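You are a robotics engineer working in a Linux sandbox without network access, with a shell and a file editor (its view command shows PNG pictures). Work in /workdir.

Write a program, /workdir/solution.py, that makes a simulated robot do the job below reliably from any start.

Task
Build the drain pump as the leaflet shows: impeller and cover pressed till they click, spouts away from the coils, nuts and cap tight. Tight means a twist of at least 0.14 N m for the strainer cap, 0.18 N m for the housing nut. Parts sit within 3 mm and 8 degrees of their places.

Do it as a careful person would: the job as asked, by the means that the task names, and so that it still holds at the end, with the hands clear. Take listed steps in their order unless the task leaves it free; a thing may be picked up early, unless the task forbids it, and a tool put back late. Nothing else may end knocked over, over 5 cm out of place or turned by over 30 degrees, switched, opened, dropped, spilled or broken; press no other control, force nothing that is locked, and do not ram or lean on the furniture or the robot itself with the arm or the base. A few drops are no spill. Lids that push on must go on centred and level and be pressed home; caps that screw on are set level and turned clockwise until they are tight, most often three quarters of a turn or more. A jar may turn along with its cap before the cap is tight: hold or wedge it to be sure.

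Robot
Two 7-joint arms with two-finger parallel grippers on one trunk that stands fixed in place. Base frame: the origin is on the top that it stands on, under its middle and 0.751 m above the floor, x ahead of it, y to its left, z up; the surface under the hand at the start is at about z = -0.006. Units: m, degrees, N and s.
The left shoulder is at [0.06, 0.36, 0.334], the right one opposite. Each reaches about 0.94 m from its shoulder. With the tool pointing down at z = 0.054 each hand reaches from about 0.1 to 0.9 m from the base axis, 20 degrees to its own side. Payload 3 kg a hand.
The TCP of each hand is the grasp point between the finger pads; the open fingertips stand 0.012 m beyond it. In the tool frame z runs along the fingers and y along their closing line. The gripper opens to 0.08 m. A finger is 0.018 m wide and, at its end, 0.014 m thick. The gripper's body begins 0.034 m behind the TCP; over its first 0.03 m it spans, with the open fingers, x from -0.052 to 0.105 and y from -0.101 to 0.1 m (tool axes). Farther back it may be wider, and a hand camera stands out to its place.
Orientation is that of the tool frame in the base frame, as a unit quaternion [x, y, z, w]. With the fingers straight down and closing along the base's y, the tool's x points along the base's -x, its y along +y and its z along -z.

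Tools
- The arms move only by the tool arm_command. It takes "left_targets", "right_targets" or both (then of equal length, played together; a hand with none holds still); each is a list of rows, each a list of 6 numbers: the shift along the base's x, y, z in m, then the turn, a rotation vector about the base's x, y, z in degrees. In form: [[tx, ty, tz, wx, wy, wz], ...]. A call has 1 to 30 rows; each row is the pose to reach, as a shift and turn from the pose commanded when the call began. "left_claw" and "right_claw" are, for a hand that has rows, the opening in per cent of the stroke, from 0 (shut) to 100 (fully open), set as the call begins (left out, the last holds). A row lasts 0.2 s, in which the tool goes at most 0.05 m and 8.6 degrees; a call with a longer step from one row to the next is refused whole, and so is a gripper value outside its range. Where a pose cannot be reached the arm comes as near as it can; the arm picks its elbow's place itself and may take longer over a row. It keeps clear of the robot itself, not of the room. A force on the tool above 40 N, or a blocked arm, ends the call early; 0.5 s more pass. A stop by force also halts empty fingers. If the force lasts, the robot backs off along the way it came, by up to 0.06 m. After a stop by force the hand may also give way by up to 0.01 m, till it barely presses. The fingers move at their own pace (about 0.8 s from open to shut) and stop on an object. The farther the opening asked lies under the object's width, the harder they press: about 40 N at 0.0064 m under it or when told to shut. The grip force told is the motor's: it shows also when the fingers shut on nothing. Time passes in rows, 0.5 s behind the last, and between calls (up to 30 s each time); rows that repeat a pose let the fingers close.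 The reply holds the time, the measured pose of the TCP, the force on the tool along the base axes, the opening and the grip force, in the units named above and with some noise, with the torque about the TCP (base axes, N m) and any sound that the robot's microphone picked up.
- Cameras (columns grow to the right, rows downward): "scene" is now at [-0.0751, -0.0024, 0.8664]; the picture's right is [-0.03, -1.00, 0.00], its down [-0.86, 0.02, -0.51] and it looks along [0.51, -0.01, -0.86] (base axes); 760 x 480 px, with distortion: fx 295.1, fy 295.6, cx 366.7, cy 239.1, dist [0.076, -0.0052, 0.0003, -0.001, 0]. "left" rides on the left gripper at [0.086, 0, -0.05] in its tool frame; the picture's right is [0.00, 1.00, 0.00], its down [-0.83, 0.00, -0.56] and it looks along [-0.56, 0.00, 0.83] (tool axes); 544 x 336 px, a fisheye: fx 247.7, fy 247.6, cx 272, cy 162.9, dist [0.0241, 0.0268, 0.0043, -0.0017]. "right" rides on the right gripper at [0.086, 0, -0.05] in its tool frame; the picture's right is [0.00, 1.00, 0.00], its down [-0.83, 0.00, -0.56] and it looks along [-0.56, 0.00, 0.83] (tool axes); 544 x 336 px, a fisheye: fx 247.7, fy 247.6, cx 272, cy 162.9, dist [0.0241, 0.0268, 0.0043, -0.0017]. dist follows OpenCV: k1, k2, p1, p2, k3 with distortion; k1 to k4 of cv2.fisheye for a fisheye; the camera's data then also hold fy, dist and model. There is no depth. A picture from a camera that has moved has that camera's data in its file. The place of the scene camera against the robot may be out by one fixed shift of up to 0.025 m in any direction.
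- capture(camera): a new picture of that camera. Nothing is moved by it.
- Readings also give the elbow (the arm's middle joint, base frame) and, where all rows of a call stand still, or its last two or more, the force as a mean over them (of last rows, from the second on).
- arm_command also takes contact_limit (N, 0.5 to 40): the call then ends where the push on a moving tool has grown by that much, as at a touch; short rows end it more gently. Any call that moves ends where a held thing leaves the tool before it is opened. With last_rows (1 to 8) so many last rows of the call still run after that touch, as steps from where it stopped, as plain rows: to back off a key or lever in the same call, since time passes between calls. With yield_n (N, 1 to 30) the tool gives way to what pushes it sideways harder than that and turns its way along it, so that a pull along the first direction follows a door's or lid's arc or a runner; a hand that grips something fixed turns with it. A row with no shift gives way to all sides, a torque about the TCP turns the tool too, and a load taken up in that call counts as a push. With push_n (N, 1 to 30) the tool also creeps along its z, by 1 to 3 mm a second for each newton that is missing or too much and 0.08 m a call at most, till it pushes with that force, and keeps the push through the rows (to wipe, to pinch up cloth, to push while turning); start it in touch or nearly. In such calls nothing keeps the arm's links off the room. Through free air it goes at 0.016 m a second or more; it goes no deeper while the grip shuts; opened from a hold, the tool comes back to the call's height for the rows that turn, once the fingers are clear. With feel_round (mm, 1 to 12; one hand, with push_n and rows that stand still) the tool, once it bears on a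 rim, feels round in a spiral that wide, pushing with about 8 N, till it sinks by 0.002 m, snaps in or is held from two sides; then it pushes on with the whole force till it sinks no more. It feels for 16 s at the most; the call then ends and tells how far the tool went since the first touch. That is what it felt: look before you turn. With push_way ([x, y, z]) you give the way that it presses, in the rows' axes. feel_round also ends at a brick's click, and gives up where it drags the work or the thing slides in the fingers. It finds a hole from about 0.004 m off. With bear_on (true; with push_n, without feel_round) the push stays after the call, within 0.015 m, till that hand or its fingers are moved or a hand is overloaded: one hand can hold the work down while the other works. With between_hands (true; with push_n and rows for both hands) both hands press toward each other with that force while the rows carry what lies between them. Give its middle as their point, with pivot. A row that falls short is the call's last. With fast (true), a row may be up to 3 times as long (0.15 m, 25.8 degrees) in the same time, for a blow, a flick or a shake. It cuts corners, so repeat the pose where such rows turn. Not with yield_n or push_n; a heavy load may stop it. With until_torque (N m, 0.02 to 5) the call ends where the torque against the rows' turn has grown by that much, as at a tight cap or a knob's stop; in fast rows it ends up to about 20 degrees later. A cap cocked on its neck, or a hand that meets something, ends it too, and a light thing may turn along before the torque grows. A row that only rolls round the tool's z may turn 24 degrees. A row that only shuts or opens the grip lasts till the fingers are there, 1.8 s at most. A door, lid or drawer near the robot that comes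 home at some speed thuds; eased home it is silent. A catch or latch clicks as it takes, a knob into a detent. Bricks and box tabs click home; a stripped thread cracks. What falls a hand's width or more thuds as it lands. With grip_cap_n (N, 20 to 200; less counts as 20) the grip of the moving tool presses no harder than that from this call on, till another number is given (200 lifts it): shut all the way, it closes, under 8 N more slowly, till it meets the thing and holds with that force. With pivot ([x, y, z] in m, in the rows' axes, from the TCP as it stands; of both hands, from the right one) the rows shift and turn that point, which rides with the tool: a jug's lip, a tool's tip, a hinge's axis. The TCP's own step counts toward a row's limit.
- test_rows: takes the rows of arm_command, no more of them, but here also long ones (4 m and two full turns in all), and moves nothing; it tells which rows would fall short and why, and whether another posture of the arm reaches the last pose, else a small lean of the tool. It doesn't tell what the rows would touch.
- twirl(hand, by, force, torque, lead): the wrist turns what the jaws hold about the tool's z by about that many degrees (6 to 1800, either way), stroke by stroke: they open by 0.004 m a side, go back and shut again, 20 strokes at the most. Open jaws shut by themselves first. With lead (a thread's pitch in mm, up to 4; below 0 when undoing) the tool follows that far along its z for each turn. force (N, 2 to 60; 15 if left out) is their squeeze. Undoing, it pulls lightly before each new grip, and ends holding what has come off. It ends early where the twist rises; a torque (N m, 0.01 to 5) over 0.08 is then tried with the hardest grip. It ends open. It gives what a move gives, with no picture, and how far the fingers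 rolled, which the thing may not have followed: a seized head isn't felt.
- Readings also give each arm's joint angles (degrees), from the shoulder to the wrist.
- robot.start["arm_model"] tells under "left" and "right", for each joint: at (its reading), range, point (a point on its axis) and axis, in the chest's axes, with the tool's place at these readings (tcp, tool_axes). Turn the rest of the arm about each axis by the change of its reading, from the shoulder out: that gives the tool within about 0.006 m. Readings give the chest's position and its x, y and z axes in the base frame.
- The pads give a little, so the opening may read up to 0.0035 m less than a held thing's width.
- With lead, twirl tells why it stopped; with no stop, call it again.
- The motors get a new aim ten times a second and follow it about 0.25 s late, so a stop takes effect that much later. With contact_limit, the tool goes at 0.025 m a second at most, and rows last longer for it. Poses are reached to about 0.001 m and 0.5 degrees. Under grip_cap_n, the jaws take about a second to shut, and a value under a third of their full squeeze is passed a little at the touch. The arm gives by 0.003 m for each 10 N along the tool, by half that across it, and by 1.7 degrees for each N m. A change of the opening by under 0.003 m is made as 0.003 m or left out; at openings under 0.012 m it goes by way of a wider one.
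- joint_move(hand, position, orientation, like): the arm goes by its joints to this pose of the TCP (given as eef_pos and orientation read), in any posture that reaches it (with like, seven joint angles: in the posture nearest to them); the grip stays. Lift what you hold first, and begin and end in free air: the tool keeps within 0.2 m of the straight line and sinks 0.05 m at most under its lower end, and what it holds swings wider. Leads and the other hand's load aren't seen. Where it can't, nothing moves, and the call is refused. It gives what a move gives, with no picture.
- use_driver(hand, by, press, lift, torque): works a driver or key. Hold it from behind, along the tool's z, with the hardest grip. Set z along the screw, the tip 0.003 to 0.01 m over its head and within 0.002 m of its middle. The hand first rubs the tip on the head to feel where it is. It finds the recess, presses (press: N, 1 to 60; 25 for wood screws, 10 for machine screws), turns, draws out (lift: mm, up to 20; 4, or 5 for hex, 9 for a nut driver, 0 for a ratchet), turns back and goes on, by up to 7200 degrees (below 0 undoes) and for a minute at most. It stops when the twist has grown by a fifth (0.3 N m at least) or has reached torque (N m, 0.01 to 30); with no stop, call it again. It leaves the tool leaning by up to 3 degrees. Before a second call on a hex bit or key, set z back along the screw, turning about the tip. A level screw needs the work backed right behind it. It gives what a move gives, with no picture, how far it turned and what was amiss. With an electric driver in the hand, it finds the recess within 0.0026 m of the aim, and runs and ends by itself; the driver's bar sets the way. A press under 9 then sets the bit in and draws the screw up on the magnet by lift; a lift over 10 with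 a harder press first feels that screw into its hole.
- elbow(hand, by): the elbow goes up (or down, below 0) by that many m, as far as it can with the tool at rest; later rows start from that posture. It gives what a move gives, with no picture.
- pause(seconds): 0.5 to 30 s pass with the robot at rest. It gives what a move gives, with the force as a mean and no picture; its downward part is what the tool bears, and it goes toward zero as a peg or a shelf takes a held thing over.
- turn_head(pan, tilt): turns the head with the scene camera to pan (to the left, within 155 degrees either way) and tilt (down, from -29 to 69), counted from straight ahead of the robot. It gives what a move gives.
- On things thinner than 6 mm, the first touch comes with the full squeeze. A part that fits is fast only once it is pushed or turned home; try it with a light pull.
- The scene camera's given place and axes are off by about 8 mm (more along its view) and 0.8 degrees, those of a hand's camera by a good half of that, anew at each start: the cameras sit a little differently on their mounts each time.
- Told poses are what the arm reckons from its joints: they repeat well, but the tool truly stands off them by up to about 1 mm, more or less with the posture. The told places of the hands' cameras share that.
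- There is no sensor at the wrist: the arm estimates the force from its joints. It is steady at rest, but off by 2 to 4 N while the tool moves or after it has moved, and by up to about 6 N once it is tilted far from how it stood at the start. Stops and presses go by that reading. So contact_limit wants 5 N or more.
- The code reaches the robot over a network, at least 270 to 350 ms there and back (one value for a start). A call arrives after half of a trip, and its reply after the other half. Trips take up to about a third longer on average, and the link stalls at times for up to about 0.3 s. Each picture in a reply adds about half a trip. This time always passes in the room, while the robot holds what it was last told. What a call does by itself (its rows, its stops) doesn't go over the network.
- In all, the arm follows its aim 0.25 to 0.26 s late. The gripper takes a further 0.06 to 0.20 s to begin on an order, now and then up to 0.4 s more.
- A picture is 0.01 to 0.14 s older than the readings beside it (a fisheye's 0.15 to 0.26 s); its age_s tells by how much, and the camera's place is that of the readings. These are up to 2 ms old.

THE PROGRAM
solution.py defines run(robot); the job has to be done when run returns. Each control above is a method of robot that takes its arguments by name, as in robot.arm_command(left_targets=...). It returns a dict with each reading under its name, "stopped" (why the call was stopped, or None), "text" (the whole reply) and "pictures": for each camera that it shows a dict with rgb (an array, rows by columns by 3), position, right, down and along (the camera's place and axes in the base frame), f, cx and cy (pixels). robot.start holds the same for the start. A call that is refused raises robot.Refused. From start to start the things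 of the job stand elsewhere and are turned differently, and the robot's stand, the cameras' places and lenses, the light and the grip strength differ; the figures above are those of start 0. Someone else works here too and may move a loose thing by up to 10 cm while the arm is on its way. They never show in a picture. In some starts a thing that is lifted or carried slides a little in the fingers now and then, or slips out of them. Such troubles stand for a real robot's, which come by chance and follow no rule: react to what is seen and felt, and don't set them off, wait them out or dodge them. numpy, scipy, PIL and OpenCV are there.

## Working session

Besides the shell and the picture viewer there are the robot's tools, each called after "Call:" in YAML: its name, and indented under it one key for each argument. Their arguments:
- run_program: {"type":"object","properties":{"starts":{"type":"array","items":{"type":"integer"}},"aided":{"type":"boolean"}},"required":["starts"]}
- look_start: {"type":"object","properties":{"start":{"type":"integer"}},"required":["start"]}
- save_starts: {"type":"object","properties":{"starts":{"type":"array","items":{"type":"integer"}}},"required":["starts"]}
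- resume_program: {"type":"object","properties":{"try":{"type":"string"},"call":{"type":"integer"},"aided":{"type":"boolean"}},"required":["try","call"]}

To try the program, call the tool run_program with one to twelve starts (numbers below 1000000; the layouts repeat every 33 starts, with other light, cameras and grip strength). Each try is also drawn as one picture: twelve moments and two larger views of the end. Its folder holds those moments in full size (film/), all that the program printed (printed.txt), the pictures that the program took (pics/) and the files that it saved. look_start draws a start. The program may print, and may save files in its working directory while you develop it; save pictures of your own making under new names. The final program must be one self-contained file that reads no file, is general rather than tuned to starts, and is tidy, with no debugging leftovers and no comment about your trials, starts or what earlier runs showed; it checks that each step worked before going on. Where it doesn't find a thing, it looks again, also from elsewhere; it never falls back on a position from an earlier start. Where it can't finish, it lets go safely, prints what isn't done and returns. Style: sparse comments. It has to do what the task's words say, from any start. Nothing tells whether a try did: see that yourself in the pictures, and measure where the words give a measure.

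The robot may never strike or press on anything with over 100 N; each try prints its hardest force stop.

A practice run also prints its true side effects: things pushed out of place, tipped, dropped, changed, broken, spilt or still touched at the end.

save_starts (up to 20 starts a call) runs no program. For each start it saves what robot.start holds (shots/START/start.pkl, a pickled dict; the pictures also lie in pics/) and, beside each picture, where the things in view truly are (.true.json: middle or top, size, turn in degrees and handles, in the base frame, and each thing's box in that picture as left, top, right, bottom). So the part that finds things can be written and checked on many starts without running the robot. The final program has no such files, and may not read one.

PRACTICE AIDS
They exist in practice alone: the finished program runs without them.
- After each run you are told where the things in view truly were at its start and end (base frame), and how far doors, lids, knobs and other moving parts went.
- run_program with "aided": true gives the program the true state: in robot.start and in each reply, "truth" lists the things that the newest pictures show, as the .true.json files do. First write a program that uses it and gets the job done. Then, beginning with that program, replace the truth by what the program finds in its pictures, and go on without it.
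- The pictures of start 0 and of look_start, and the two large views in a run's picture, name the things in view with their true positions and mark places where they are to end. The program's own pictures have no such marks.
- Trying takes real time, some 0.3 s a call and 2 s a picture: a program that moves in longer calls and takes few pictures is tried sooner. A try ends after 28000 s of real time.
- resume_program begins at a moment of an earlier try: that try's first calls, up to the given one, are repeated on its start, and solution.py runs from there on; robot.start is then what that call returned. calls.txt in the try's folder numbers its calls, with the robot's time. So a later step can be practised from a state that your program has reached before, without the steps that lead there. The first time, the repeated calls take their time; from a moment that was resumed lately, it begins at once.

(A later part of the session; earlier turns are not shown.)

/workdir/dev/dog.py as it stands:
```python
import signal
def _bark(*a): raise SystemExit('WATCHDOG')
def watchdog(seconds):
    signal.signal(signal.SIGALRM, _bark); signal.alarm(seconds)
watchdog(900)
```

```bash
cd /workdir && wc -l src/*.py dev/*.py dev/build.sh && cat dev/build.sh && cat src/a_geom.py src/b_kin.py src/c_shapes.py
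```

```text
    98 src/a_geom.py
    96 src/b_kin.py
   157 src/c_shapes.py
    65 src/d_models.py
   211 src/e_vision.py
   125 src/f_search.py
   314 src/g_arm.py
   132 src/h_cell.py
   188 src/i_scout.py
   149 src/j_plan.py
   256 src/k_fit.py
    31 dev/ba.py
    45 dev/dims.py
     5 dev/dog.py
    17 dev/e1.py
    34 dev/e2.py
    44 dev/e3.py
    25 dev/fake.py
    46 dev/load.py
     9 dev/m1.py
    15 dev/m2.py
    15 dev/m2b.py
    37 dev/m2c.py
    22 dev/m3.py
   126 dev/mlib.py
    10 dev/mont.py
    45 dev/plan_test.py
    15 dev/s1.py
     6 dev/showpics.py
     7 dev/truth.py
    54 dev/xlib.py
     2 dev/build.sh
  2401 total
#!/bin/sh
cd /workdir; cat src/*.py dev/dog.py "$@" > solution.py; python3 -m py_compile solution.py && wc -l solution.py
"""Builds the drain pump of the leaflet: rotor, bearing, impeller, seal, housing, nuts, strainer, cap, cover.

Poses are 4 x 4 matrices in the base frame. Lengths are in metres unless marked MM, angles in degrees.
"""
import contextlib
import copy
import dataclasses
import functools
import itertools

import cv2
import numpy as np
from scipy import ndimage
from scipy.spatial.distance import cdist
from scipy.spatial.transform import Rotation

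MM = 0.001
X, Y, Z = np.eye(3)


# ---------------------------------------------------------------- geometry

def norm(v):
    return np.linalg.norm(v, axis=-1)


def unit(v):
    v = np.asarray(v, float)
    return v / (norm(v)[..., None] + 1e-12)


def shift(x=0.0, y=0.0, z=0.0):
    pose = np.eye(4)
    pose[:3, 3] = x, y, z
    return pose


def turn(axis, degrees=1.0):
    pose = np.eye(4)
    pose[:3, :3] = cv2.Rodrigues(np.radians(np.asarray(axis, float) * degrees))[0]
    return pose


def inverse(pose):
    back = np.eye(4)
    back[:3, :3] = pose[:3, :3].T
    back[:3, 3] = -pose[:3, 3] @ pose[:3, :3]
    return back


def apply(pose, points):
    return np.asarray(points) @ pose[:3, :3].T + pose[:3, 3]


def placed(pose, position):
    pose = pose.copy()
    pose[:3, 3] = position
    return pose


def difference(a, b):
    """Shift and rotation vector, in base axes, that take pose a to pose b."""
    return np.r_[b[:3, 3] - a[:3, 3], Rotation.from_matrix(b[:3, :3] @ a[:3, :3].T).as_rotvec(degrees=True)]


def stepped(pose, step):
    return placed(turn(step[3:]) @ pose, pose[:3, 3] + step[:3])


def angle(a, b):
    return float(np.degrees(np.arccos(np.clip(unit(a) @ unit(b), -1, 1))))


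def swing(a, b):
    """The shortest turn from direction a to direction b."""
    axis = np.cross(a, b)
    if norm(axis) < 1e-9:
        axis = np.cross(a, X if abs(a[0]) < 0.9 else Y)
    return turn(unit(axis), angle(a, b))


def heading(v):
    return float(np.degrees(np.arctan2(v[1], v[0])))


def tilt(pose):
    return angle(pose[:3, 2], Z)


def wrap(degrees, period=360.0):
    return (degrees + period / 2) % period - period / 2


def hand_pose(yaw, lean=0.0):
    """The tool pointing down; a lean raises its camera side."""
    return turn(Z, yaw) @ turn(Y, 180 + lean)


# ---------------------------------------------------------------- kinematics

UPPER_ARM, FOREARM, ELBOW_OFFSET, WRIST_OFFSET, HAND_LENGTH = 0.316, 0.384, 0.0825, 0.088, 0.207
LINKS = [(0, 0, 0), (0, 0, -90), (0, UPPER_ARM, 90), (ELBOW_OFFSET, 0, 90), (-ELBOW_OFFSET, FOREARM, -90),
         (0, 0, 90), (WRIST_OFFSET, 0, 90)]
LINK_POSES = [turn(X, twist) @ shift(along, 0, up) for along, up, twist in LINKS]


def dot(a, b):
    return (a * b).sum(-1)


class Chain:
    """Forward and inverse kinematics of one arm, for many postures at once."""

    def __init__(self, start, side):
        model = start["arm_model"][side]
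        self.shoulder = np.add(model["point"][0], start["chest position"])
        self.low, self.high = np.array(model["range"]).T
        mirror = np.sign(model["axis"][0][2])
        self.signs = np.array([mirror, 1, mirror, -1, mirror, -1, mirror])
        self.zeros = np.array([0, 0, 0, 0, 0, 180.0, 180.0])

    def frames(self, postures):
        """Frames of the seven links and of the tool."""
        q = np.radians(np.atleast_2d(postures) * self.signs + self.zeros)
        joint = np.tile(np.eye(4), (len(q), 1, 1))
        pose, frames = shift(*self.shoulder), []
        for i, link in enumerate(LINK_POSES):
            joint[:, 0, 0] = joint[:, 1, 1] = np.cos(q[:, i])
            joint[:, 1, 0] = np.sin(q[:, i])
            joint[:, 0, 1] = -joint[:, 1, 0]
            pose = pose @ link @ joint
            frames.append(pose)
        return np.stack(frames + [pose @ shift(z=HAND_LENGTH)], axis=1)

    def tool(self, posture):
        return self.frames(posture)[0, 7]

    def slack(self, postures):
        return np.minimum(postures - self.low, self.high - postures)

    def postures(self, pose):
        """Postures within the joint ranges that reach a tool pose, one per last joint angle and branch."""
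        last = np.arange(self.low[6] + 2, self.high[6] - 2, 3.0) * self.signs[6] + self.zeros[6]
        q7, wrist, lean = (g.ravel() for g in np.meshgrid(np.radians(last), [1, -1], [1, -1]))
        z7 = pose[:3, 2]
        x6 = np.outer(np.cos(q7), pose[:3, 0]) - np.outer(np.sin(q7), pose[:3, 1])
        reach = pose[:3, 3] - HAND_LENGTH * z7 - WRIST_OFFSET * x6 - self.shoulder
        upper, fore = np.hypot(UPPER_ARM, ELBOW_OFFSET), np.hypot(FOREARM, ELBOW_OFFSET)
        kink = np.arctan(ELBOW_OFFSET / UPPER_ARM) + np.arctan(ELBOW_OFFSET / FOREARM)
        with np.errstate(invalid="ignore"):
            bend = np.pi + kink - np.arccos((upper ** 2 + fore ** 2 - dot(reach, reach)) / (2 * upper * fore))
            cos, sin = np.cos(bend), np.sin(bend)
            along = FOREARM + UPPER_ARM * cos + ELBOW_OFFSET * sin
            across = ELBOW_OFFSET * (cos - 1) - UPPER_ARM * sin
            a, b = dot(reach, x6), -reach @ z7
            q6 = np.arctan2(a, b) + wrist * np.arccos(along / np.hypot(a, b))
        z5 = np.sin(q6)[:, None] * x6 - np.outer(np.cos(q6), z7)
        x5 = np.cos(q6)[:, None] * x6 + np.outer(np.sin(q6), z7)
        x4 = (reach - along[:, None] * z5) / across[:, None]
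        z3 = cos[:, None] * z5 - sin[:, None] * x4
        x3 = sin[:, None] * z5 + cos[:, None] * x4
        q1 = np.arctan2(lean * z3[:, 1], lean * z3[:, 0])
        q2 = lean * np.arccos(np.clip(z3[:, 2], -1, 1))
        z2 = np.stack([-np.sin(q1), np.cos(q1), 0 * q1], axis=1)
        q3 = np.arctan2(dot(x3, z2), dot(x3, np.cross(z2, z3)))
        q5 = np.arctan2(dot(x5, np.cross(z5, x4)), dot(x5, x4))
        q = (np.degrees(np.stack([q1, q2, q3, -bend, q5, q6, q7], axis=1)) - self.zeros) * self.signs
        q = q[np.isfinite(q).all(1)]
        middle = (self.low + self.high) / 2
        q = middle + wrap(q - middle)
        return q[self.slack(q).min(1) > 1.5]

    def follow(self, posture, poses):
        """Postures that track a row of poses with the least joint motion, or None."""
        q, track = np.array(posture, float), []
        for pose in poses:
            for _ in range(12):
                frames = self.frames(q)[0]
                error = difference(frames[7], pose)
                if norm(error[:3]) < 0.1 * MM and norm(error[3:]) < 0.05:
                    break
                axes = frames[:7, :3, 2] * self.signs[:, None]
                jacobian = np.c_[np.cross(axes, frames[7, :3, 3] - frames[:7, :3, 3]), axes].T
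                eased = np.clip(self.slack(q) / 12, 0.05, 1)[:, None] * jacobian.T
                error[3:] = np.radians(error[3:])
                q = q + np.clip(np.degrees(eased @ np.linalg.solve(jacobian @ eased + 1e-5 * np.eye(6), error)), -8, 8)
            else:
                return None
            if self.slack(q).min() < 1:
                return None
            track.append(q)
        return np.array(track)


# ---------------------------------------------------------------- shapes

EDGE_STEP = 2 * MM


class Box:
    """A block between two corners, in mm, with rounded edges."""

    def __init__(self, low, high, bevel=0.0, pose=np.eye(4), seen=True):
        low, high = np.minimum(low, high) * MM, np.maximum(low, high) * MM
        self.half, self.bevel, self.seen = (high - low) / 2, bevel * MM, seen
        self.pose = pose @ shift(*(low + high) / 2)

    def distance(self, points):
        out = np.abs(apply(inverse(self.pose), points)) - self.half + self.bevel
        return norm(np.maximum(out, 0)) + np.minimum(out.max(-1), 0) - self.bevel

    def creases(self):
        """Rows of point, tangent and the normals of the two faces that meet there."""
        half, axes = self.half - self.bevel, np.eye(3)
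        for i, s, t in itertools.product(range(3), (-1, 1), (-1, 1)):
            count = max(2, int(2 * half[i] / EDGE_STEP))
            one, two = s * axes[i - 1], t * axes[i - 2]
            points = np.outer((np.arange(count) + 0.5) / count * 2 - 1, axes[i]) * half + (one + two) * half
            yield np.stack(np.broadcast_arrays(points, axes[i], one, two), axis=1)

    def flanks(self, eye):
        return np.zeros((0, 3, 3))


class Drum:
    """A cylinder or tube about z, in mm, with rounded edges."""

    def __init__(self, radius, low, high, bore=0.0, bevel=0.0, pose=np.eye(4), seen=True):
        self.radius, self.bore, self.bevel, self.seen = radius * MM, bore * MM, bevel * MM, seen
        self.half = np.array([radius, radius, (high - low) / 2]) * MM
        self.pose = pose @ shift(z=(low + high) / 2 * MM)

    def distance(self, points):
        p = apply(inverse(self.pose), points)
        r = np.hypot(p[..., 0], p[..., 1])
        side = (np.maximum(r - self.radius, self.bore - r) if self.bore else r - self.radius) + self.bevel
        end = np.abs(p[..., 2]) - self.half[2] + self.bevel
        return np.hypot(np.maximum(side, 0), np.maximum(end, 0)) + np.minimum(np.maximum(side, end), 0) - self.bevel

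    def creases(self):
        for (radius, out), up in itertools.product(((self.radius, 1), (self.bore, -1)), (-1, 1)):
            if radius:
                a = np.linspace(0, 2 * np.pi, max(16, int(2 * np.pi * radius / EDGE_STEP)), endpoint=False)
                radial = np.c_[np.cos(a), np.sin(a), 0 * a]
                points = radial * (radius - out * self.bevel) + up * (self.half[2] - self.bevel) * Z
                yield np.stack(np.broadcast_arrays(points, np.cross(Z, radial), out * radial, up * Z), axis=1)

    def flanks(self, eye):
        """Rows of point, tangent and normal along the two lines where the wall turns away from the eye."""
        eye = apply(inverse(self.pose), eye)
        if norm(eye[:2]) < 1.2 * self.radius:
            return np.zeros((0, 3, 3))
        a = np.arctan2(eye[1], eye[0]) + np.arccos(self.radius / norm(eye[:2])) * np.array([-1, 1])
        count = max(1, int(2 * self.half[2] / EDGE_STEP))
        rows = np.zeros((count, 2, 3, 3))
        rows[:, :, 2, 0], rows[:, :, 2, 1], rows[:, :, 1, 2] = np.cos(a), np.sin(a), 1
        rows[:, :, 0] = rows[:, :, 2] * self.radius
        rows[:, :, 0, 2] = ((np.arange(count)[:, None] + 0.5) / count * 2 - 1) * (self.half[2] - self.bevel)
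        return carried(self.pose, rows.reshape(-1, 3, 3))


def carried(pose, rows):
    rows = rows @ pose[:3, :3].T
    rows[:, 0] += pose[:3, 3]
    return rows


class Shape:
    """A union of solids that knows its distance field and the edges it shows to an eye."""

    def __init__(self, *solids):
        self.solids = solids
        corners = np.array(list(itertools.product((-1, 1), repeat=3)))
        corners = np.concatenate([apply(s.pose, corners * s.half) for s in solids])
        self.low, self.high = corners.min(0), corners.max(0)
        self.middle, self.reach = (self.low + self.high) / 2, norm(self.high - self.low) / 2

    def creases(self):
        rows = [(carried(s.pose, r), s) for s in self.solids if s.seen for r in s.creases()]
        bevels = np.concatenate([np.full(len(r), s.bevel) for r, s in rows])[:, None]
        rows = np.concatenate([r for r, _ in rows])
        corner = rows[:, 0] + bevels * (rows[:, 2] + rows[:, 3])
        filled = sum(self.distance(corner + 0.7 * MM * (s * rows[:, 2] + t * rows[:, 3])) < 0
                     for s, t in ((1, 1), (1, -1), (-1, 1)))
        real = (filled == 0) | (filled == 2)
        return rows[real], bevels[real]

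    def corners(self):
        """For each solid, points along its edges."""
        rows = [(carried(s.pose, np.concatenate([np.r_[r[::4], r[-1:]] for r in s.creases()])), s) for s in self.solids]
        return [r[:, 0] + 0.7 * s.bevel * (r[:, 2] + r[:, 3]) for r, s in rows]

    def points(self):
        return np.concatenate(self.corners)

    def joined(self, other, pose):
        solids = [copy.copy(solid) for solid in other.solids]
        for solid in solids:
            solid.pose = pose @ solid.pose
        return Shape(*self.solids, *solids)

    def skin(self, step):
        """Points all over the surface, about a step apart."""
        axes = [np.arange(low - step / 4, high + step, step) for low, high in zip(self.low, self.high)]
        grid = np.stack(np.meshgrid(*axes), axis=-1).reshape(-1, 3)
        grid = grid[np.abs(self.distance(grid)) <= step / 2]
        gaps = self.distance(grid)
        outward = unit(np.stack([self.distance(grid + 1e-6 * axis) - gaps for axis in (X, Y, Z)], axis=1))
        points = np.r_[self.points, grid - gaps[:, None] * outward]
        return points[self.distance(points) > -0.5 * MM]

    def distance(self, points):
        return np.min([s.distance(points) for s in self.solids], axis=0)

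    def hides(self, points, eye):
        """Which of the points this shape hides from the eye."""
        way, length = unit(eye - points), norm(eye - points)
        with np.errstate(divide="ignore", invalid="ignore"):
            ends = np.stack([(self.low - points) / way, (self.high - points) / way])
        gone = np.maximum(np.nanmax(ends.min(0), axis=1), MM)
        leave = np.minimum(np.nanmin(ends.max(0), axis=1), length)
        hidden, live = np.zeros(len(points), bool), np.flatnonzero(gone < leave)
        probes = np.arange(6) * 1.5 * MM
        while len(live):
            gaps = self.distance(points[live, None] + (gone[live, None] + probes)[..., None] * way[live, None])
            hidden[live] = gaps.min(1) < -0.15 * MM
            gone[live] += probes[-1] + np.maximum(gaps[:, -1], 1.5 * MM)
            live = live[~hidden[live] & (gone[live] < leave[live])]
        return hidden

    def edges(self, eye, most):
        """Visible edge points with their tangents and outward normals, and how much each counts."""
        rows, bevels = self.creases
        facing = dot(rows[:, 2:], unit(eye - rows[:, :1]))
        front = facing.max(1) > 0
        rows, bevels, facing = rows[front], bevels[front], facing[front]
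        outline = facing.min(1) <= 0
        mix = np.where(outline[:, None], np.abs(facing[:, ::-1]), 1.0)
        normals = unit((rows[:, 2:] * mix[..., None]).sum(1))
        rows = np.stack([rows[:, 0] + bevels * normals, rows[:, 1], normals], axis=1)
        distinct = outline | (facing.min(1) > 0.15)
        flanks = np.concatenate([s.flanks(eye) for s in self.solids if s.seen])
        rows, trust = np.r_[rows[distinct], flanks], np.r_[0.4 + 0.6 * outline[distinct], np.ones(len(flanks))]
        rows, trust = rows[::len(rows) // most + 1], trust[::len(rows) // most + 1] * (len(rows) // most + 1)
        shown = ~self.hides(rows[:, 0], eye)
        return rows[shown], (trust * norm(np.cross(rows[:, 1], unit(eye - rows[:, 0]))))[shown]
```

```bash
cd /workdir && cat src/d_models.py src/g_arm.py
```

```text
def both_sides(make):
    return [make(s) for s in (-1, 1)]


STUD = 62.0
TERMINAL = -61.0
MOTOR = Shape(
    Box((-80, -75, 0), (80, 50, 6), 1.2),
    Drum(34, 54, 60, bore=17, bevel=1),
    Drum(20.1, 59, 63, bore=17, bevel=0.7),
    Drum(18, 6, 59.5, bore=10.7),
    Box((-16, -72, 6), (16, -50, 44), 0.8),
    Box((-9, TERMINAL - 5, 44), (9, TERMINAL + 5, 54), 1.2),
    Box((-33, -62, 6), (33, -50, 34), seen=False),
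    *both_sides(lambda s: Box((25 * s, -13, 54), (74 * s, 13, 60), 1.2)),
    *both_sides(lambda s: Drum(3, 60, 80, bevel=1, pose=shift(s * STUD * MM))),
    *both_sides(lambda s: Drum(6, 6, 54, pose=shift(s * STUD * MM))),
    *both_sides(lambda s: Box((7 * s, -55, 6), (41.5 * s, -25, 39.5), 3)),
    *both_sides(lambda s: Box((17 * s, -25, 6), (32 * s, 20, 35), 0.5)))
ROTOR = Shape(Drum(10, 0, 36, bevel=1), Drum(6, 36, 54, bevel=0.5), Drum(3, 54, 66, bevel=1))
BEARING = Shape(Drum(16, 0, 12, bore=6.8, bevel=1))
IMPELLER = Shape(Drum(20, 0, 2, bevel=0.5), Drum(7, 2, 18, bevel=0.7),
                 *[Box((-19.2, -1, 2), (19.2, 1, 13), pose=turn(Z, a)) for a in (0, 60, 120)])
SEAL = Shape(Drum(26, 0, 9, bore=21.3, bevel=1))
STRAINER = Shape(Drum(18.4, 0, 30, bore=15.8, bevel=1), Drum(17, 0, 2, seen=False), Drum(6, 2, 50, bevel=0.5))
CAP = Shape(Drum(28.3, 0, 29, bevel=1))
NUT = Shape(Drum(12.6, 6, 21, bore=3.5, bevel=1.2), Drum(5.6, 6, 22, bore=3.3), Drum(7, 0, 6, bore=3.3))
COVER = Shape(Box((-13, -9, 0), (13, 9, 18), 0.3))
HOUSING = Shape(
    Drum(30, 0, 36, bevel=1),
    Drum(24, 36, 78, bore=19, bevel=0.5),
    Drum(10.4, 22, 57, bore=7, bevel=1, pose=shift(z=53 * MM) @ turn(X, -90)),
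    Drum(9, 22, 63, bore=6, bevel=1, pose=shift(9.7 * MM, 0, 22 * MM) @ turn(Z, -12) @ turn(X, -90)),
    *both_sides(lambda s: Box((25 * s, -12, 0), (58 * s, 12, 6), 0.5)),
    *both_sides(lambda s: Box((66 * s, -12, 0), (74 * s, 12, 6), 0.5)),
    *[Box((56 * s, 4 * t, 0), (68 * s, 12 * t, 6), 0.5) for s in (-1, 1) for t in (-1, 1)],
    *both_sides(lambda s: Drum(8, 0, 6, bore=3.6, pose=shift(s * STUD * MM))))
BOARD_HEIGHT = 8 * MM
ROTOR_BOARD = Shape(Box((-120, -95, 0), (120, 95, 8), 0.8), Drum(15.6, 8, 20, bore=11, pose=shift(0.07, -0.05)))
HOUSING_BOARD = Shape(Box((-120, -100, 0), (120, 100, 8), 0.8))
LEAFLET = Shape(Box((-2, -222, -5), (2, 222, 308), pose=turn(Y, 29.8)), Box((135, -222, 0), (192, 222, 200)))
UNSEEN = Shape(Box((450, -700, 0), (900, 700, 280)))
MAST = Shape(Drum(55, -10, 90), Box((-100, -36, 80), (50, 36, 125)), Box((-50, -22, 0), (25, 22, 800)),
             Box((-160, -70, 760), (30, 70, 950)))
ARM_FOOT = Shape(Drum(75, -10, 50), Drum(62, 0, 300), Box((-155, -95, -10), (10, 95, 40)),
                 Box((-140, -65, 0), (0, 65, 110)))
FOOT_PLATE = Shape(Box((-160, -97, -10), (97, 97, 0)))
HAND = Shape(Box((-19.5, -101, -66), (19.5, 101, -34), 4),
             Box((-25, -100, -105), (25, 100, -56), 8),
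             Box((-52, -18, -88), (-19, 18, -49)),
             Box((-38, -52, -88), (-19, 52, -43)),
             Box((-14, -22, -14), (14, 22, 14), pose=shift(0.099, 0, -0.069) @ turn(Y, -34)),
             Box((20, -8, -100), (85, 8, -72)),
             Box((-25, -95, -150), (25, 95, -100), 15))
PAD_HALF, PAD_TIP = 8.8, 11.5


@functools.lru_cache(maxsize=None)
def fingers(gap_mm):
    g = gap_mm / 2
    return Shape(*both_sides(lambda s: Box((-PAD_HALF, s * g, -6), (PAD_HALF, s * (g + 14.5), PAD_TIP))),
                 *both_sides(lambda s: Box((-9, s * (g + 10), -16), (9, s * (g + 21), -6))),
                 *both_sides(lambda s: Box((-10, s * (g + 17), -36), (10, s * (g + 27), -15))))


# ---------------------------------------------------------------- moving an arm

class Trouble(Exception):
    """A step did not go as planned and may be tried anew."""


def capsule(link, start, end, radius):
    count = int(norm(np.subtract(end, start)) / 35) + 2
    return [(link, *p * MM, radius * MM) for p in np.linspace(start, end, count)]


BALLS = np.array(
    capsule(1, (0, 0, -65), (0, 0, 65), 62) + capsule(2, (0, 0, -240), (0, 0, -70), 62)
    + capsule(3, (0, 0, -55), (0, 0, 55), 58) + capsule(4, (0, 0, -320), (0, 0, -210), 58)
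    + capsule(4, (0, 60, -180), (0, 85, 0), 42) + capsule(5, (0, 0, -60), (0, 0, 10), 52)
    + capsule(5, (30, 0, 0), (50, 0, 0), 50) + capsule(6, (0, 0, -42), (0, 0, 80), 45))
BALL_LINKS = BALLS[:, 0].astype(int)
HAND_SKIN = HAND.skin(16 * MM)
HAND_HULL = HAND_SKIN[np.unique((HAND_SKIN @ (np.mgrid[-2:3, -2:3, -2:3].reshape(3, -1))).argmax(0))]
FAR = 0.04
NO_WAY = np.inf, None
TRAVEL_ROOM = 18 * MM
FULL_OPENING = 0.08
RAISED = np.array([0, -15, 0, 130, 0, 60, 0.0])
PARKED = np.array([-90, -25, 0, 145, 0, 70, 0.0])
SURVEY = [(0.27, 90, 25), (0.27, 50, 25), (0.28, 10, 25), (0.52, 20, 5), (0.52, -15, 5), (0.52, -45, 5),
          (0.28, -25, 25), (0.28, -62, 25)]
JOINT_SWEEP = np.array([0.5, 0.5, 0.5, 0.4, 0.25, 0.25, 0.14])


def joint_line(a, b):
    return np.linspace(a, b, int(np.abs(b - a) @ JOINT_SWEEP) + 3)


@functools.lru_cache(maxsize=None)
def finger_skin(gap_mm):
    return fingers(gap_mm).skin(9 * MM)


def shape_gap(shape, pose, points, radii, hull):
    """For each set of balls, given with the corners of a box round it, its least distance to a shape, or FAR."""
    least, centre = np.full(len(points), FAR), apply(pose, shape.middle)
    near = np.flatnonzero(norm(np.clip(centre, *hull) - centre) < shape.reach + radii.max() + FAR)
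    if not len(near):
        return least
    local = apply(inverse(pose), points[near])
    rows, columns = np.nonzero(norm(np.clip(local, shape.low, shape.high) - local) < radii + FAR)
    if len(rows):
        np.minimum.at(least, near[rows], shape.distance(local[rows, columns]) - radii[columns])
    return least


class Arm:
    """One arm: its readings, its room among the known things, and its moves."""

    def __init__(self, cell, side):
        self.cell, self.side = cell, side
        start = cell.robot.start
        self.chain = Chain(start, side)
        picture = start["pictures"][side]
        self.camera = Camera(picture, inverse(self.pose) @ camera_pose(picture))
        self.load, self.random = None, np.random.default_rng(0)

    def reading(self, name):
        return np.array(self.cell.readings[f"{self.side}_{name}"], float)

    @property
    def pose(self):
        pose = shift(*self.reading("eef_pos"))
        pose[:3, :3] = Rotation.from_quat(self.reading("orientation")).as_matrix()
        return pose

    @property
    def posture(self):
        return self.reading("joint angles")

    @property
    def gap(self):
        return float(self.reading("finger_gap"))

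    @property
    def other(self):
        return next(arm for arm in self.cell.arms if arm is not self)

    @property
    def parked(self):
        return np.abs(self.posture - PARKED).max() < 8

    def balls(self, frames):
        links, centres = frames[:, BALL_LINKS], BALLS[:, 1:4] * (1, self.chain.signs[0], 1)
        return np.einsum("nbij,bj->nbi", links[..., :3, :3], centres) + links[..., :3, 3]

    def hand_room(self, poses, gap, load=None, ignore=()):
        """Room round the hand, and a load in it, at each tool pose."""
        poses = np.reshape(poses, (-1, 4, 4))
        points = np.r_[HAND_SKIN, finger_skin(round(gap / MM))]
        if load:
            points = np.r_[points, apply(load.pose, load.part.shape.points)]
        radii = np.where(np.arange(len(points)) < len(HAND_SKIN), 3 * MM, 0)
        return self.cell.room(points @ poses[:, :3, :3].transpose(0, 2, 1) + poses[:, None, :3, 3], radii, ignore)

    def link_room(self, postures, other=PARKED):
        """Room between the arm and the things, the other arm and itself, beyond what each needs."""
        frames = self.chain.frames(postures)
        balls, radii = self.balls(frames), BALLS[:, 4]
        hand = HAND_HULL @ frames[:, 7, :3, :3].transpose(0, 2, 1) + frames[:, 7, None, :3, 3]
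        whole, whole_radii = np.concatenate([balls, hand], axis=1), np.r_[radii, np.zeros(hand.shape[1])]
        outer = np.r_[BALL_LINKS >= 4, np.ones(hand.shape[1], bool)]
        wrist, upper = np.r_[BALL_LINKS >= 5, np.ones(hand.shape[1], bool)], BALL_LINKS <= 2
        hull, other = (whole.min(1), whole.max(1)), self.other.chain.frames(other)
        others = np.r_[self.other.balls(other)[0], apply(other[0, 7], [[0, 0, -0.06]])]
        rooms = [self.cell.room(balls, radii + 0.012),
                 shape_gap(MAST, np.eye(4), whole, whole_radii + 0.02, hull),
                 (cdist(whole.reshape(-1, 3), others).reshape(len(whole), -1, len(others))
                  - whole_radii[:, None] - np.r_[radii, 0.12]).min((1, 2)) - 0.03,
                 (norm(whole[:, wrist, None] - balls[:, None, upper])
                  - whole_radii[wrist, None] - radii[upper]).min((1, 2)) - 0.015]
        for foot in (shift(*arm.chain.shoulder[:2]) for arm in self.cell.arms):
            rooms.append(shape_gap(ARM_FOOT, foot, whole[:, outer], whole_radii[outer] + 0.015, hull))
        return np.min(rooms, axis=0)

    def strain(self, postures):
        """How awkward postures are: near a joint's end, twisted, or with the wrist or elbow stretched out."""
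        q = np.atleast_2d(postures)
        return ((4 / self.chain.slack(q)).sum(1) + (q[:, 2] / 60) ** 2 + 0.6 * (q[:, 4] / 90) ** 2
                + 9 * (q[:, 3] > 158) * (np.abs(q[:, 4]) > 45)
                + (np.maximum(20 - q[:, 5], 0) / 12) ** 2 + (np.maximum(55 - q[:, 3], 0) / 15) ** 2)

    def reach(self, pose):
        """The least strained free posture for a tool pose, or None."""
        postures = self.chain.postures(pose)
        strains = self.strain(postures)
        order = [i for i in np.argsort(strains) if strains[i] < 8]
        for batch in (order[:1], order[1:40:4]):
            if batch:
                free = np.flatnonzero(self.link_room(postures[batch]) > 0)
                if len(free):
                    return postures[batch[free[0]]]
        return None

    def access(self, pose, away, gap, ignore=()):
        """The cost of a straight move to a tool pose from some way off, and the posture to begin it in."""
        posture = self.reach(pose)
        if posture is None:
            return NO_WAY
        path = [shift(*step) @ pose for step in np.linspace(0, away, 4)]
        room = self.hand_room(path, gap, ignore=ignore).min()
        track = self.chain.follow(posture, path) if room > 0.7 * MM else None
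        if track is None or self.link_room(track).min() < 0:
            return NO_WAY
        return self.strain(track).max() + max(1.5 - room / (4 * MM), 0) + abs(posture[6]) / 400, track[-1]

    def advance(self, a, b, need):
        """How far, as a share, the joints can move evenly from one posture toward another."""
        line = joint_line(a, b)
        for first in range(1, len(line), 12):
            part = line[first:first + 12]
            blocked = self.hand_room(self.chain.frames(part)[:, 7], self.gap, self.load) < need[0]
            blocked |= self.link_room(part, self.other.posture) < need[1]
            if blocked.any():
                return max(first + blocked.argmax() - 3, 0) / (len(line) - 1)
        return 1

    def route(self, goal):
        """Postures between which the joints can move evenly without touching anything (RRT-Connect)."""
        ends = np.array([self.posture, goal])
        room = self.hand_room(self.chain.frames(ends)[:, 7], self.gap, self.load).min()
        need = (min(TRAVEL_ROOM, 0.7 * room - MM, room - MM),
                min(self.link_room(ends, self.other.posture).min(), 0) - 3 * MM)
        if self.advance(*ends, need) == 1:
            return [goal]
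        trees = [ends[:1]], [ends[1:]]
        for k in range(200):
            share = np.clip(self.random.uniform(-0.3, 1.3), 0, 1)
            via = self.random.normal(RAISED, np.array([1, 1, 0.7, 1, 1, 1.5, 2]) * min(2 + k / 3, 20))
            via[[0, 6]] += (ends[0] + (ends[1] - ends[0]) * share)[[0, 6]]
            via, halves = np.clip(via, self.chain.low + 4, self.chain.high - 4), []
            for tree in trees[::1 - 2 * (k % 2)]:
                branch = min(tree, key=lambda path: np.abs(path[-1] - via) @ JOINT_SWEEP)
                gone = self.advance(branch[-1], via, need)
                if not gone:
                    break
                via = branch[-1] + (via - branch[-1]) * gone
                tree.append(np.vstack([branch, via]))
                halves.append(gone)
            if halves[1:] == [1]:
                return self.straightened(np.vstack([trees[0][-1], trees[1][-1][-2::-1]]), need)
        raise Trouble("no free way for the arm")

    def straightened(self, path, need):
        if len(path) == 1:
            return []
        skip = next(k for k in range(len(path) - 1, 0, -1) if k == 1 or self.advance(path[0], path[k], need) == 1)
        return [path[skip]] + self.straightened(path[skip:], need)

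    def travel(self, goal):
        if goal is not PARKED and not self.other.parked:
            self.other.travel(PARKED)
        for posture in self.route(goal):
            legs = int(np.abs(posture - self.posture)[:4].max() / 75) + 1
            for leg in np.linspace(self.posture, posture, legs + 1)[1:]:
                self.swing_to(leg)

    def swing_to(self, posture):
        """Moves by the joints, or, close to the robot's own body, along the same tool path in rows."""
        line, pose = joint_line(self.posture, posture), self.chain.tool(posture)
        if np.abs(posture - line[0]).max() < 0.3:
            return
        try:
            if self.link_room(line, self.other.posture).min() < 20 * MM:
                raise Trouble("too close for a joint move")
            reply = self.cell.call("joint_move", hand=self.side, position=pose[:3, 3].tolist(), like=posture.tolist(),
                                   orientation=Rotation.from_matrix(pose[:3, :3]).as_quat().tolist())
        except Trouble:
            reply = self.trace(self.chain.frames(np.linspace(line[0], posture, 4 * len(line)))[:, 7])
        if reply["stopped"] or norm(difference(self.pose, pose)[:3]) > 5 * MM:
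            raise Trouble(f"the arm did not arrive: {reply['stopped']}")

    def trace(self, path):
        poses = [path[0]]
        for pose in path[1:-1]:
            step = difference(poses[-1], pose)
            if norm(step[:3]) > 0.03 or norm(step[3:]) > 5.5:
                poses.append(pose)
        poses = poses[1:] + [path[-1]]
        for first in range(0, len(poses), 20):
            steps = [difference(self.pose, pose).tolist() for pose in poses[first:first + 20]]
            if "fall short" in self.cell.call("test_rows", **{f"{self.side}_targets": steps})["text"]:
                raise Trouble("the way is out of reach")
            reply = self.rows(steps)
            if reply["stopped"]:
                break
        return reply

    def rows(self, steps, gap=None, **options):
        if gap is not None:
            options[f"{self.side}_claw"] = float(np.clip(100 * gap / FULL_OPENING, 0, 100))
        options[f"{self.side}_targets"] = np.round(steps, 6).tolist()
        return self.cell.call("arm_command", **options)

    def glide(self, goal, stride=0.02, rest=0, **options):
        """Moves the tool straight to a pose, a stride to a row."""
        step = difference(self.pose, goal)
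        count = int(np.clip(np.ceil(max(norm(step[:3]) / stride, norm(step[3:]) / 7)), 1, 30 - rest))
        return self.rows([step * min(1, (k + 1) / count) for k in range(count + rest)], **options)

    def grip(self, gap, **options):
        return self.rows(np.zeros((1, 6)), gap, **options)

    def holds(self):
        return self.gap > self.load.width - 5 * MM

    def back_off(self):
        """Rises till the hand and its load are clear of the things round them."""
        for _ in range(5):
            if self.hand_room(self.pose, self.gap, self.load)[0] < TRAVEL_ROOM:
                self.glide(shift(z=0.015) @ self.pose, 0.005, contact_limit=10)

    def facing(self, target, distance, yaw, lean):
        """The tool pose from which the camera has a point well clear of the fingers."""
        pose = hand_pose(yaw, lean)
        return placed(pose, target - apply(pose @ self.camera.mount, distance * unit((0, -0.15, 1))))

    def go(self, pose):
        posture = self.reach(pose)
        if posture is None:
            raise Trouble("the place is out of reach")
        self.travel(posture)

    def survey(self, offset):
        """Pictures of this arm's side of the table."""
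        views = []
        for radius, bearing, lean in SURVEY:
            yaw = (bearing + offset) * np.sign(self.chain.shoulder[1])
            target = self.chain.shoulder * (1, 1, 0) + radius * turn(Z, yaw)[:3, 0]
            with contextlib.suppress(Trouble):
                self.go(self.facing(target, 0.38 / np.cos(np.radians(25 - lean)), yaw, lean))
                views.append(self.look())
        return views

    def stations(self, target, distance):
        """Free postures from which the camera sees a point."""
        bearing = heading(target - self.chain.shoulder)
        poses = [self.facing(target, distance, bearing + yaw, lean)
                 for yaw in range(0, 360, 24) for lean in (-12, 5, 25, 45, 60)]
        rooms = self.hand_room(poses, self.gap, self.load)
        postures = [self.reach(pose) for pose, room in zip(poses, rooms)
                    if room > 0.02 and self.cell.in_view(target, (pose @ self.camera.mount)[:3, 3])]
        return np.array([q for q in postures if q is not None and self.strain(q)[0] < 4]).reshape(-1, 7)

    def look_round(self, target, distance, count, turning=0.0):
        """Pictures of a point from directions well apart; with turning, also with the hand turned well apart."""
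        postures, views = self.stations(target, distance), []
        if not len(postures):
            return views
        tools = self.chain.frames(postures)[:, 7]
        marks = np.c_[unit((tools @ self.camera.mount)[:, :3, 3] - target),
                      turning * tools[:, :3, 2], turning / 2 * tools[:, :3, 0]]
        apart = np.full(len(postures), 0.65 + turning)
        for _ in range(min(count, len(postures))):
            effort = 0.08 * self.strain(postures) + np.abs(postures - self.posture) @ JOINT_SWEEP / 300
            best = np.argmax(apart - effort)
            with contextlib.suppress(Trouble):
                self.travel(postures[best])
                views.append(self.look())
            apart = np.minimum(apart, norm(marks - marks[best]))
            apart[best] = -np.inf
        return views

    def look(self):
        picture = self.cell.call("capture", camera=self.side)["pictures"][self.side]
        return View(self.camera, picture, self.gap, self.load)
```

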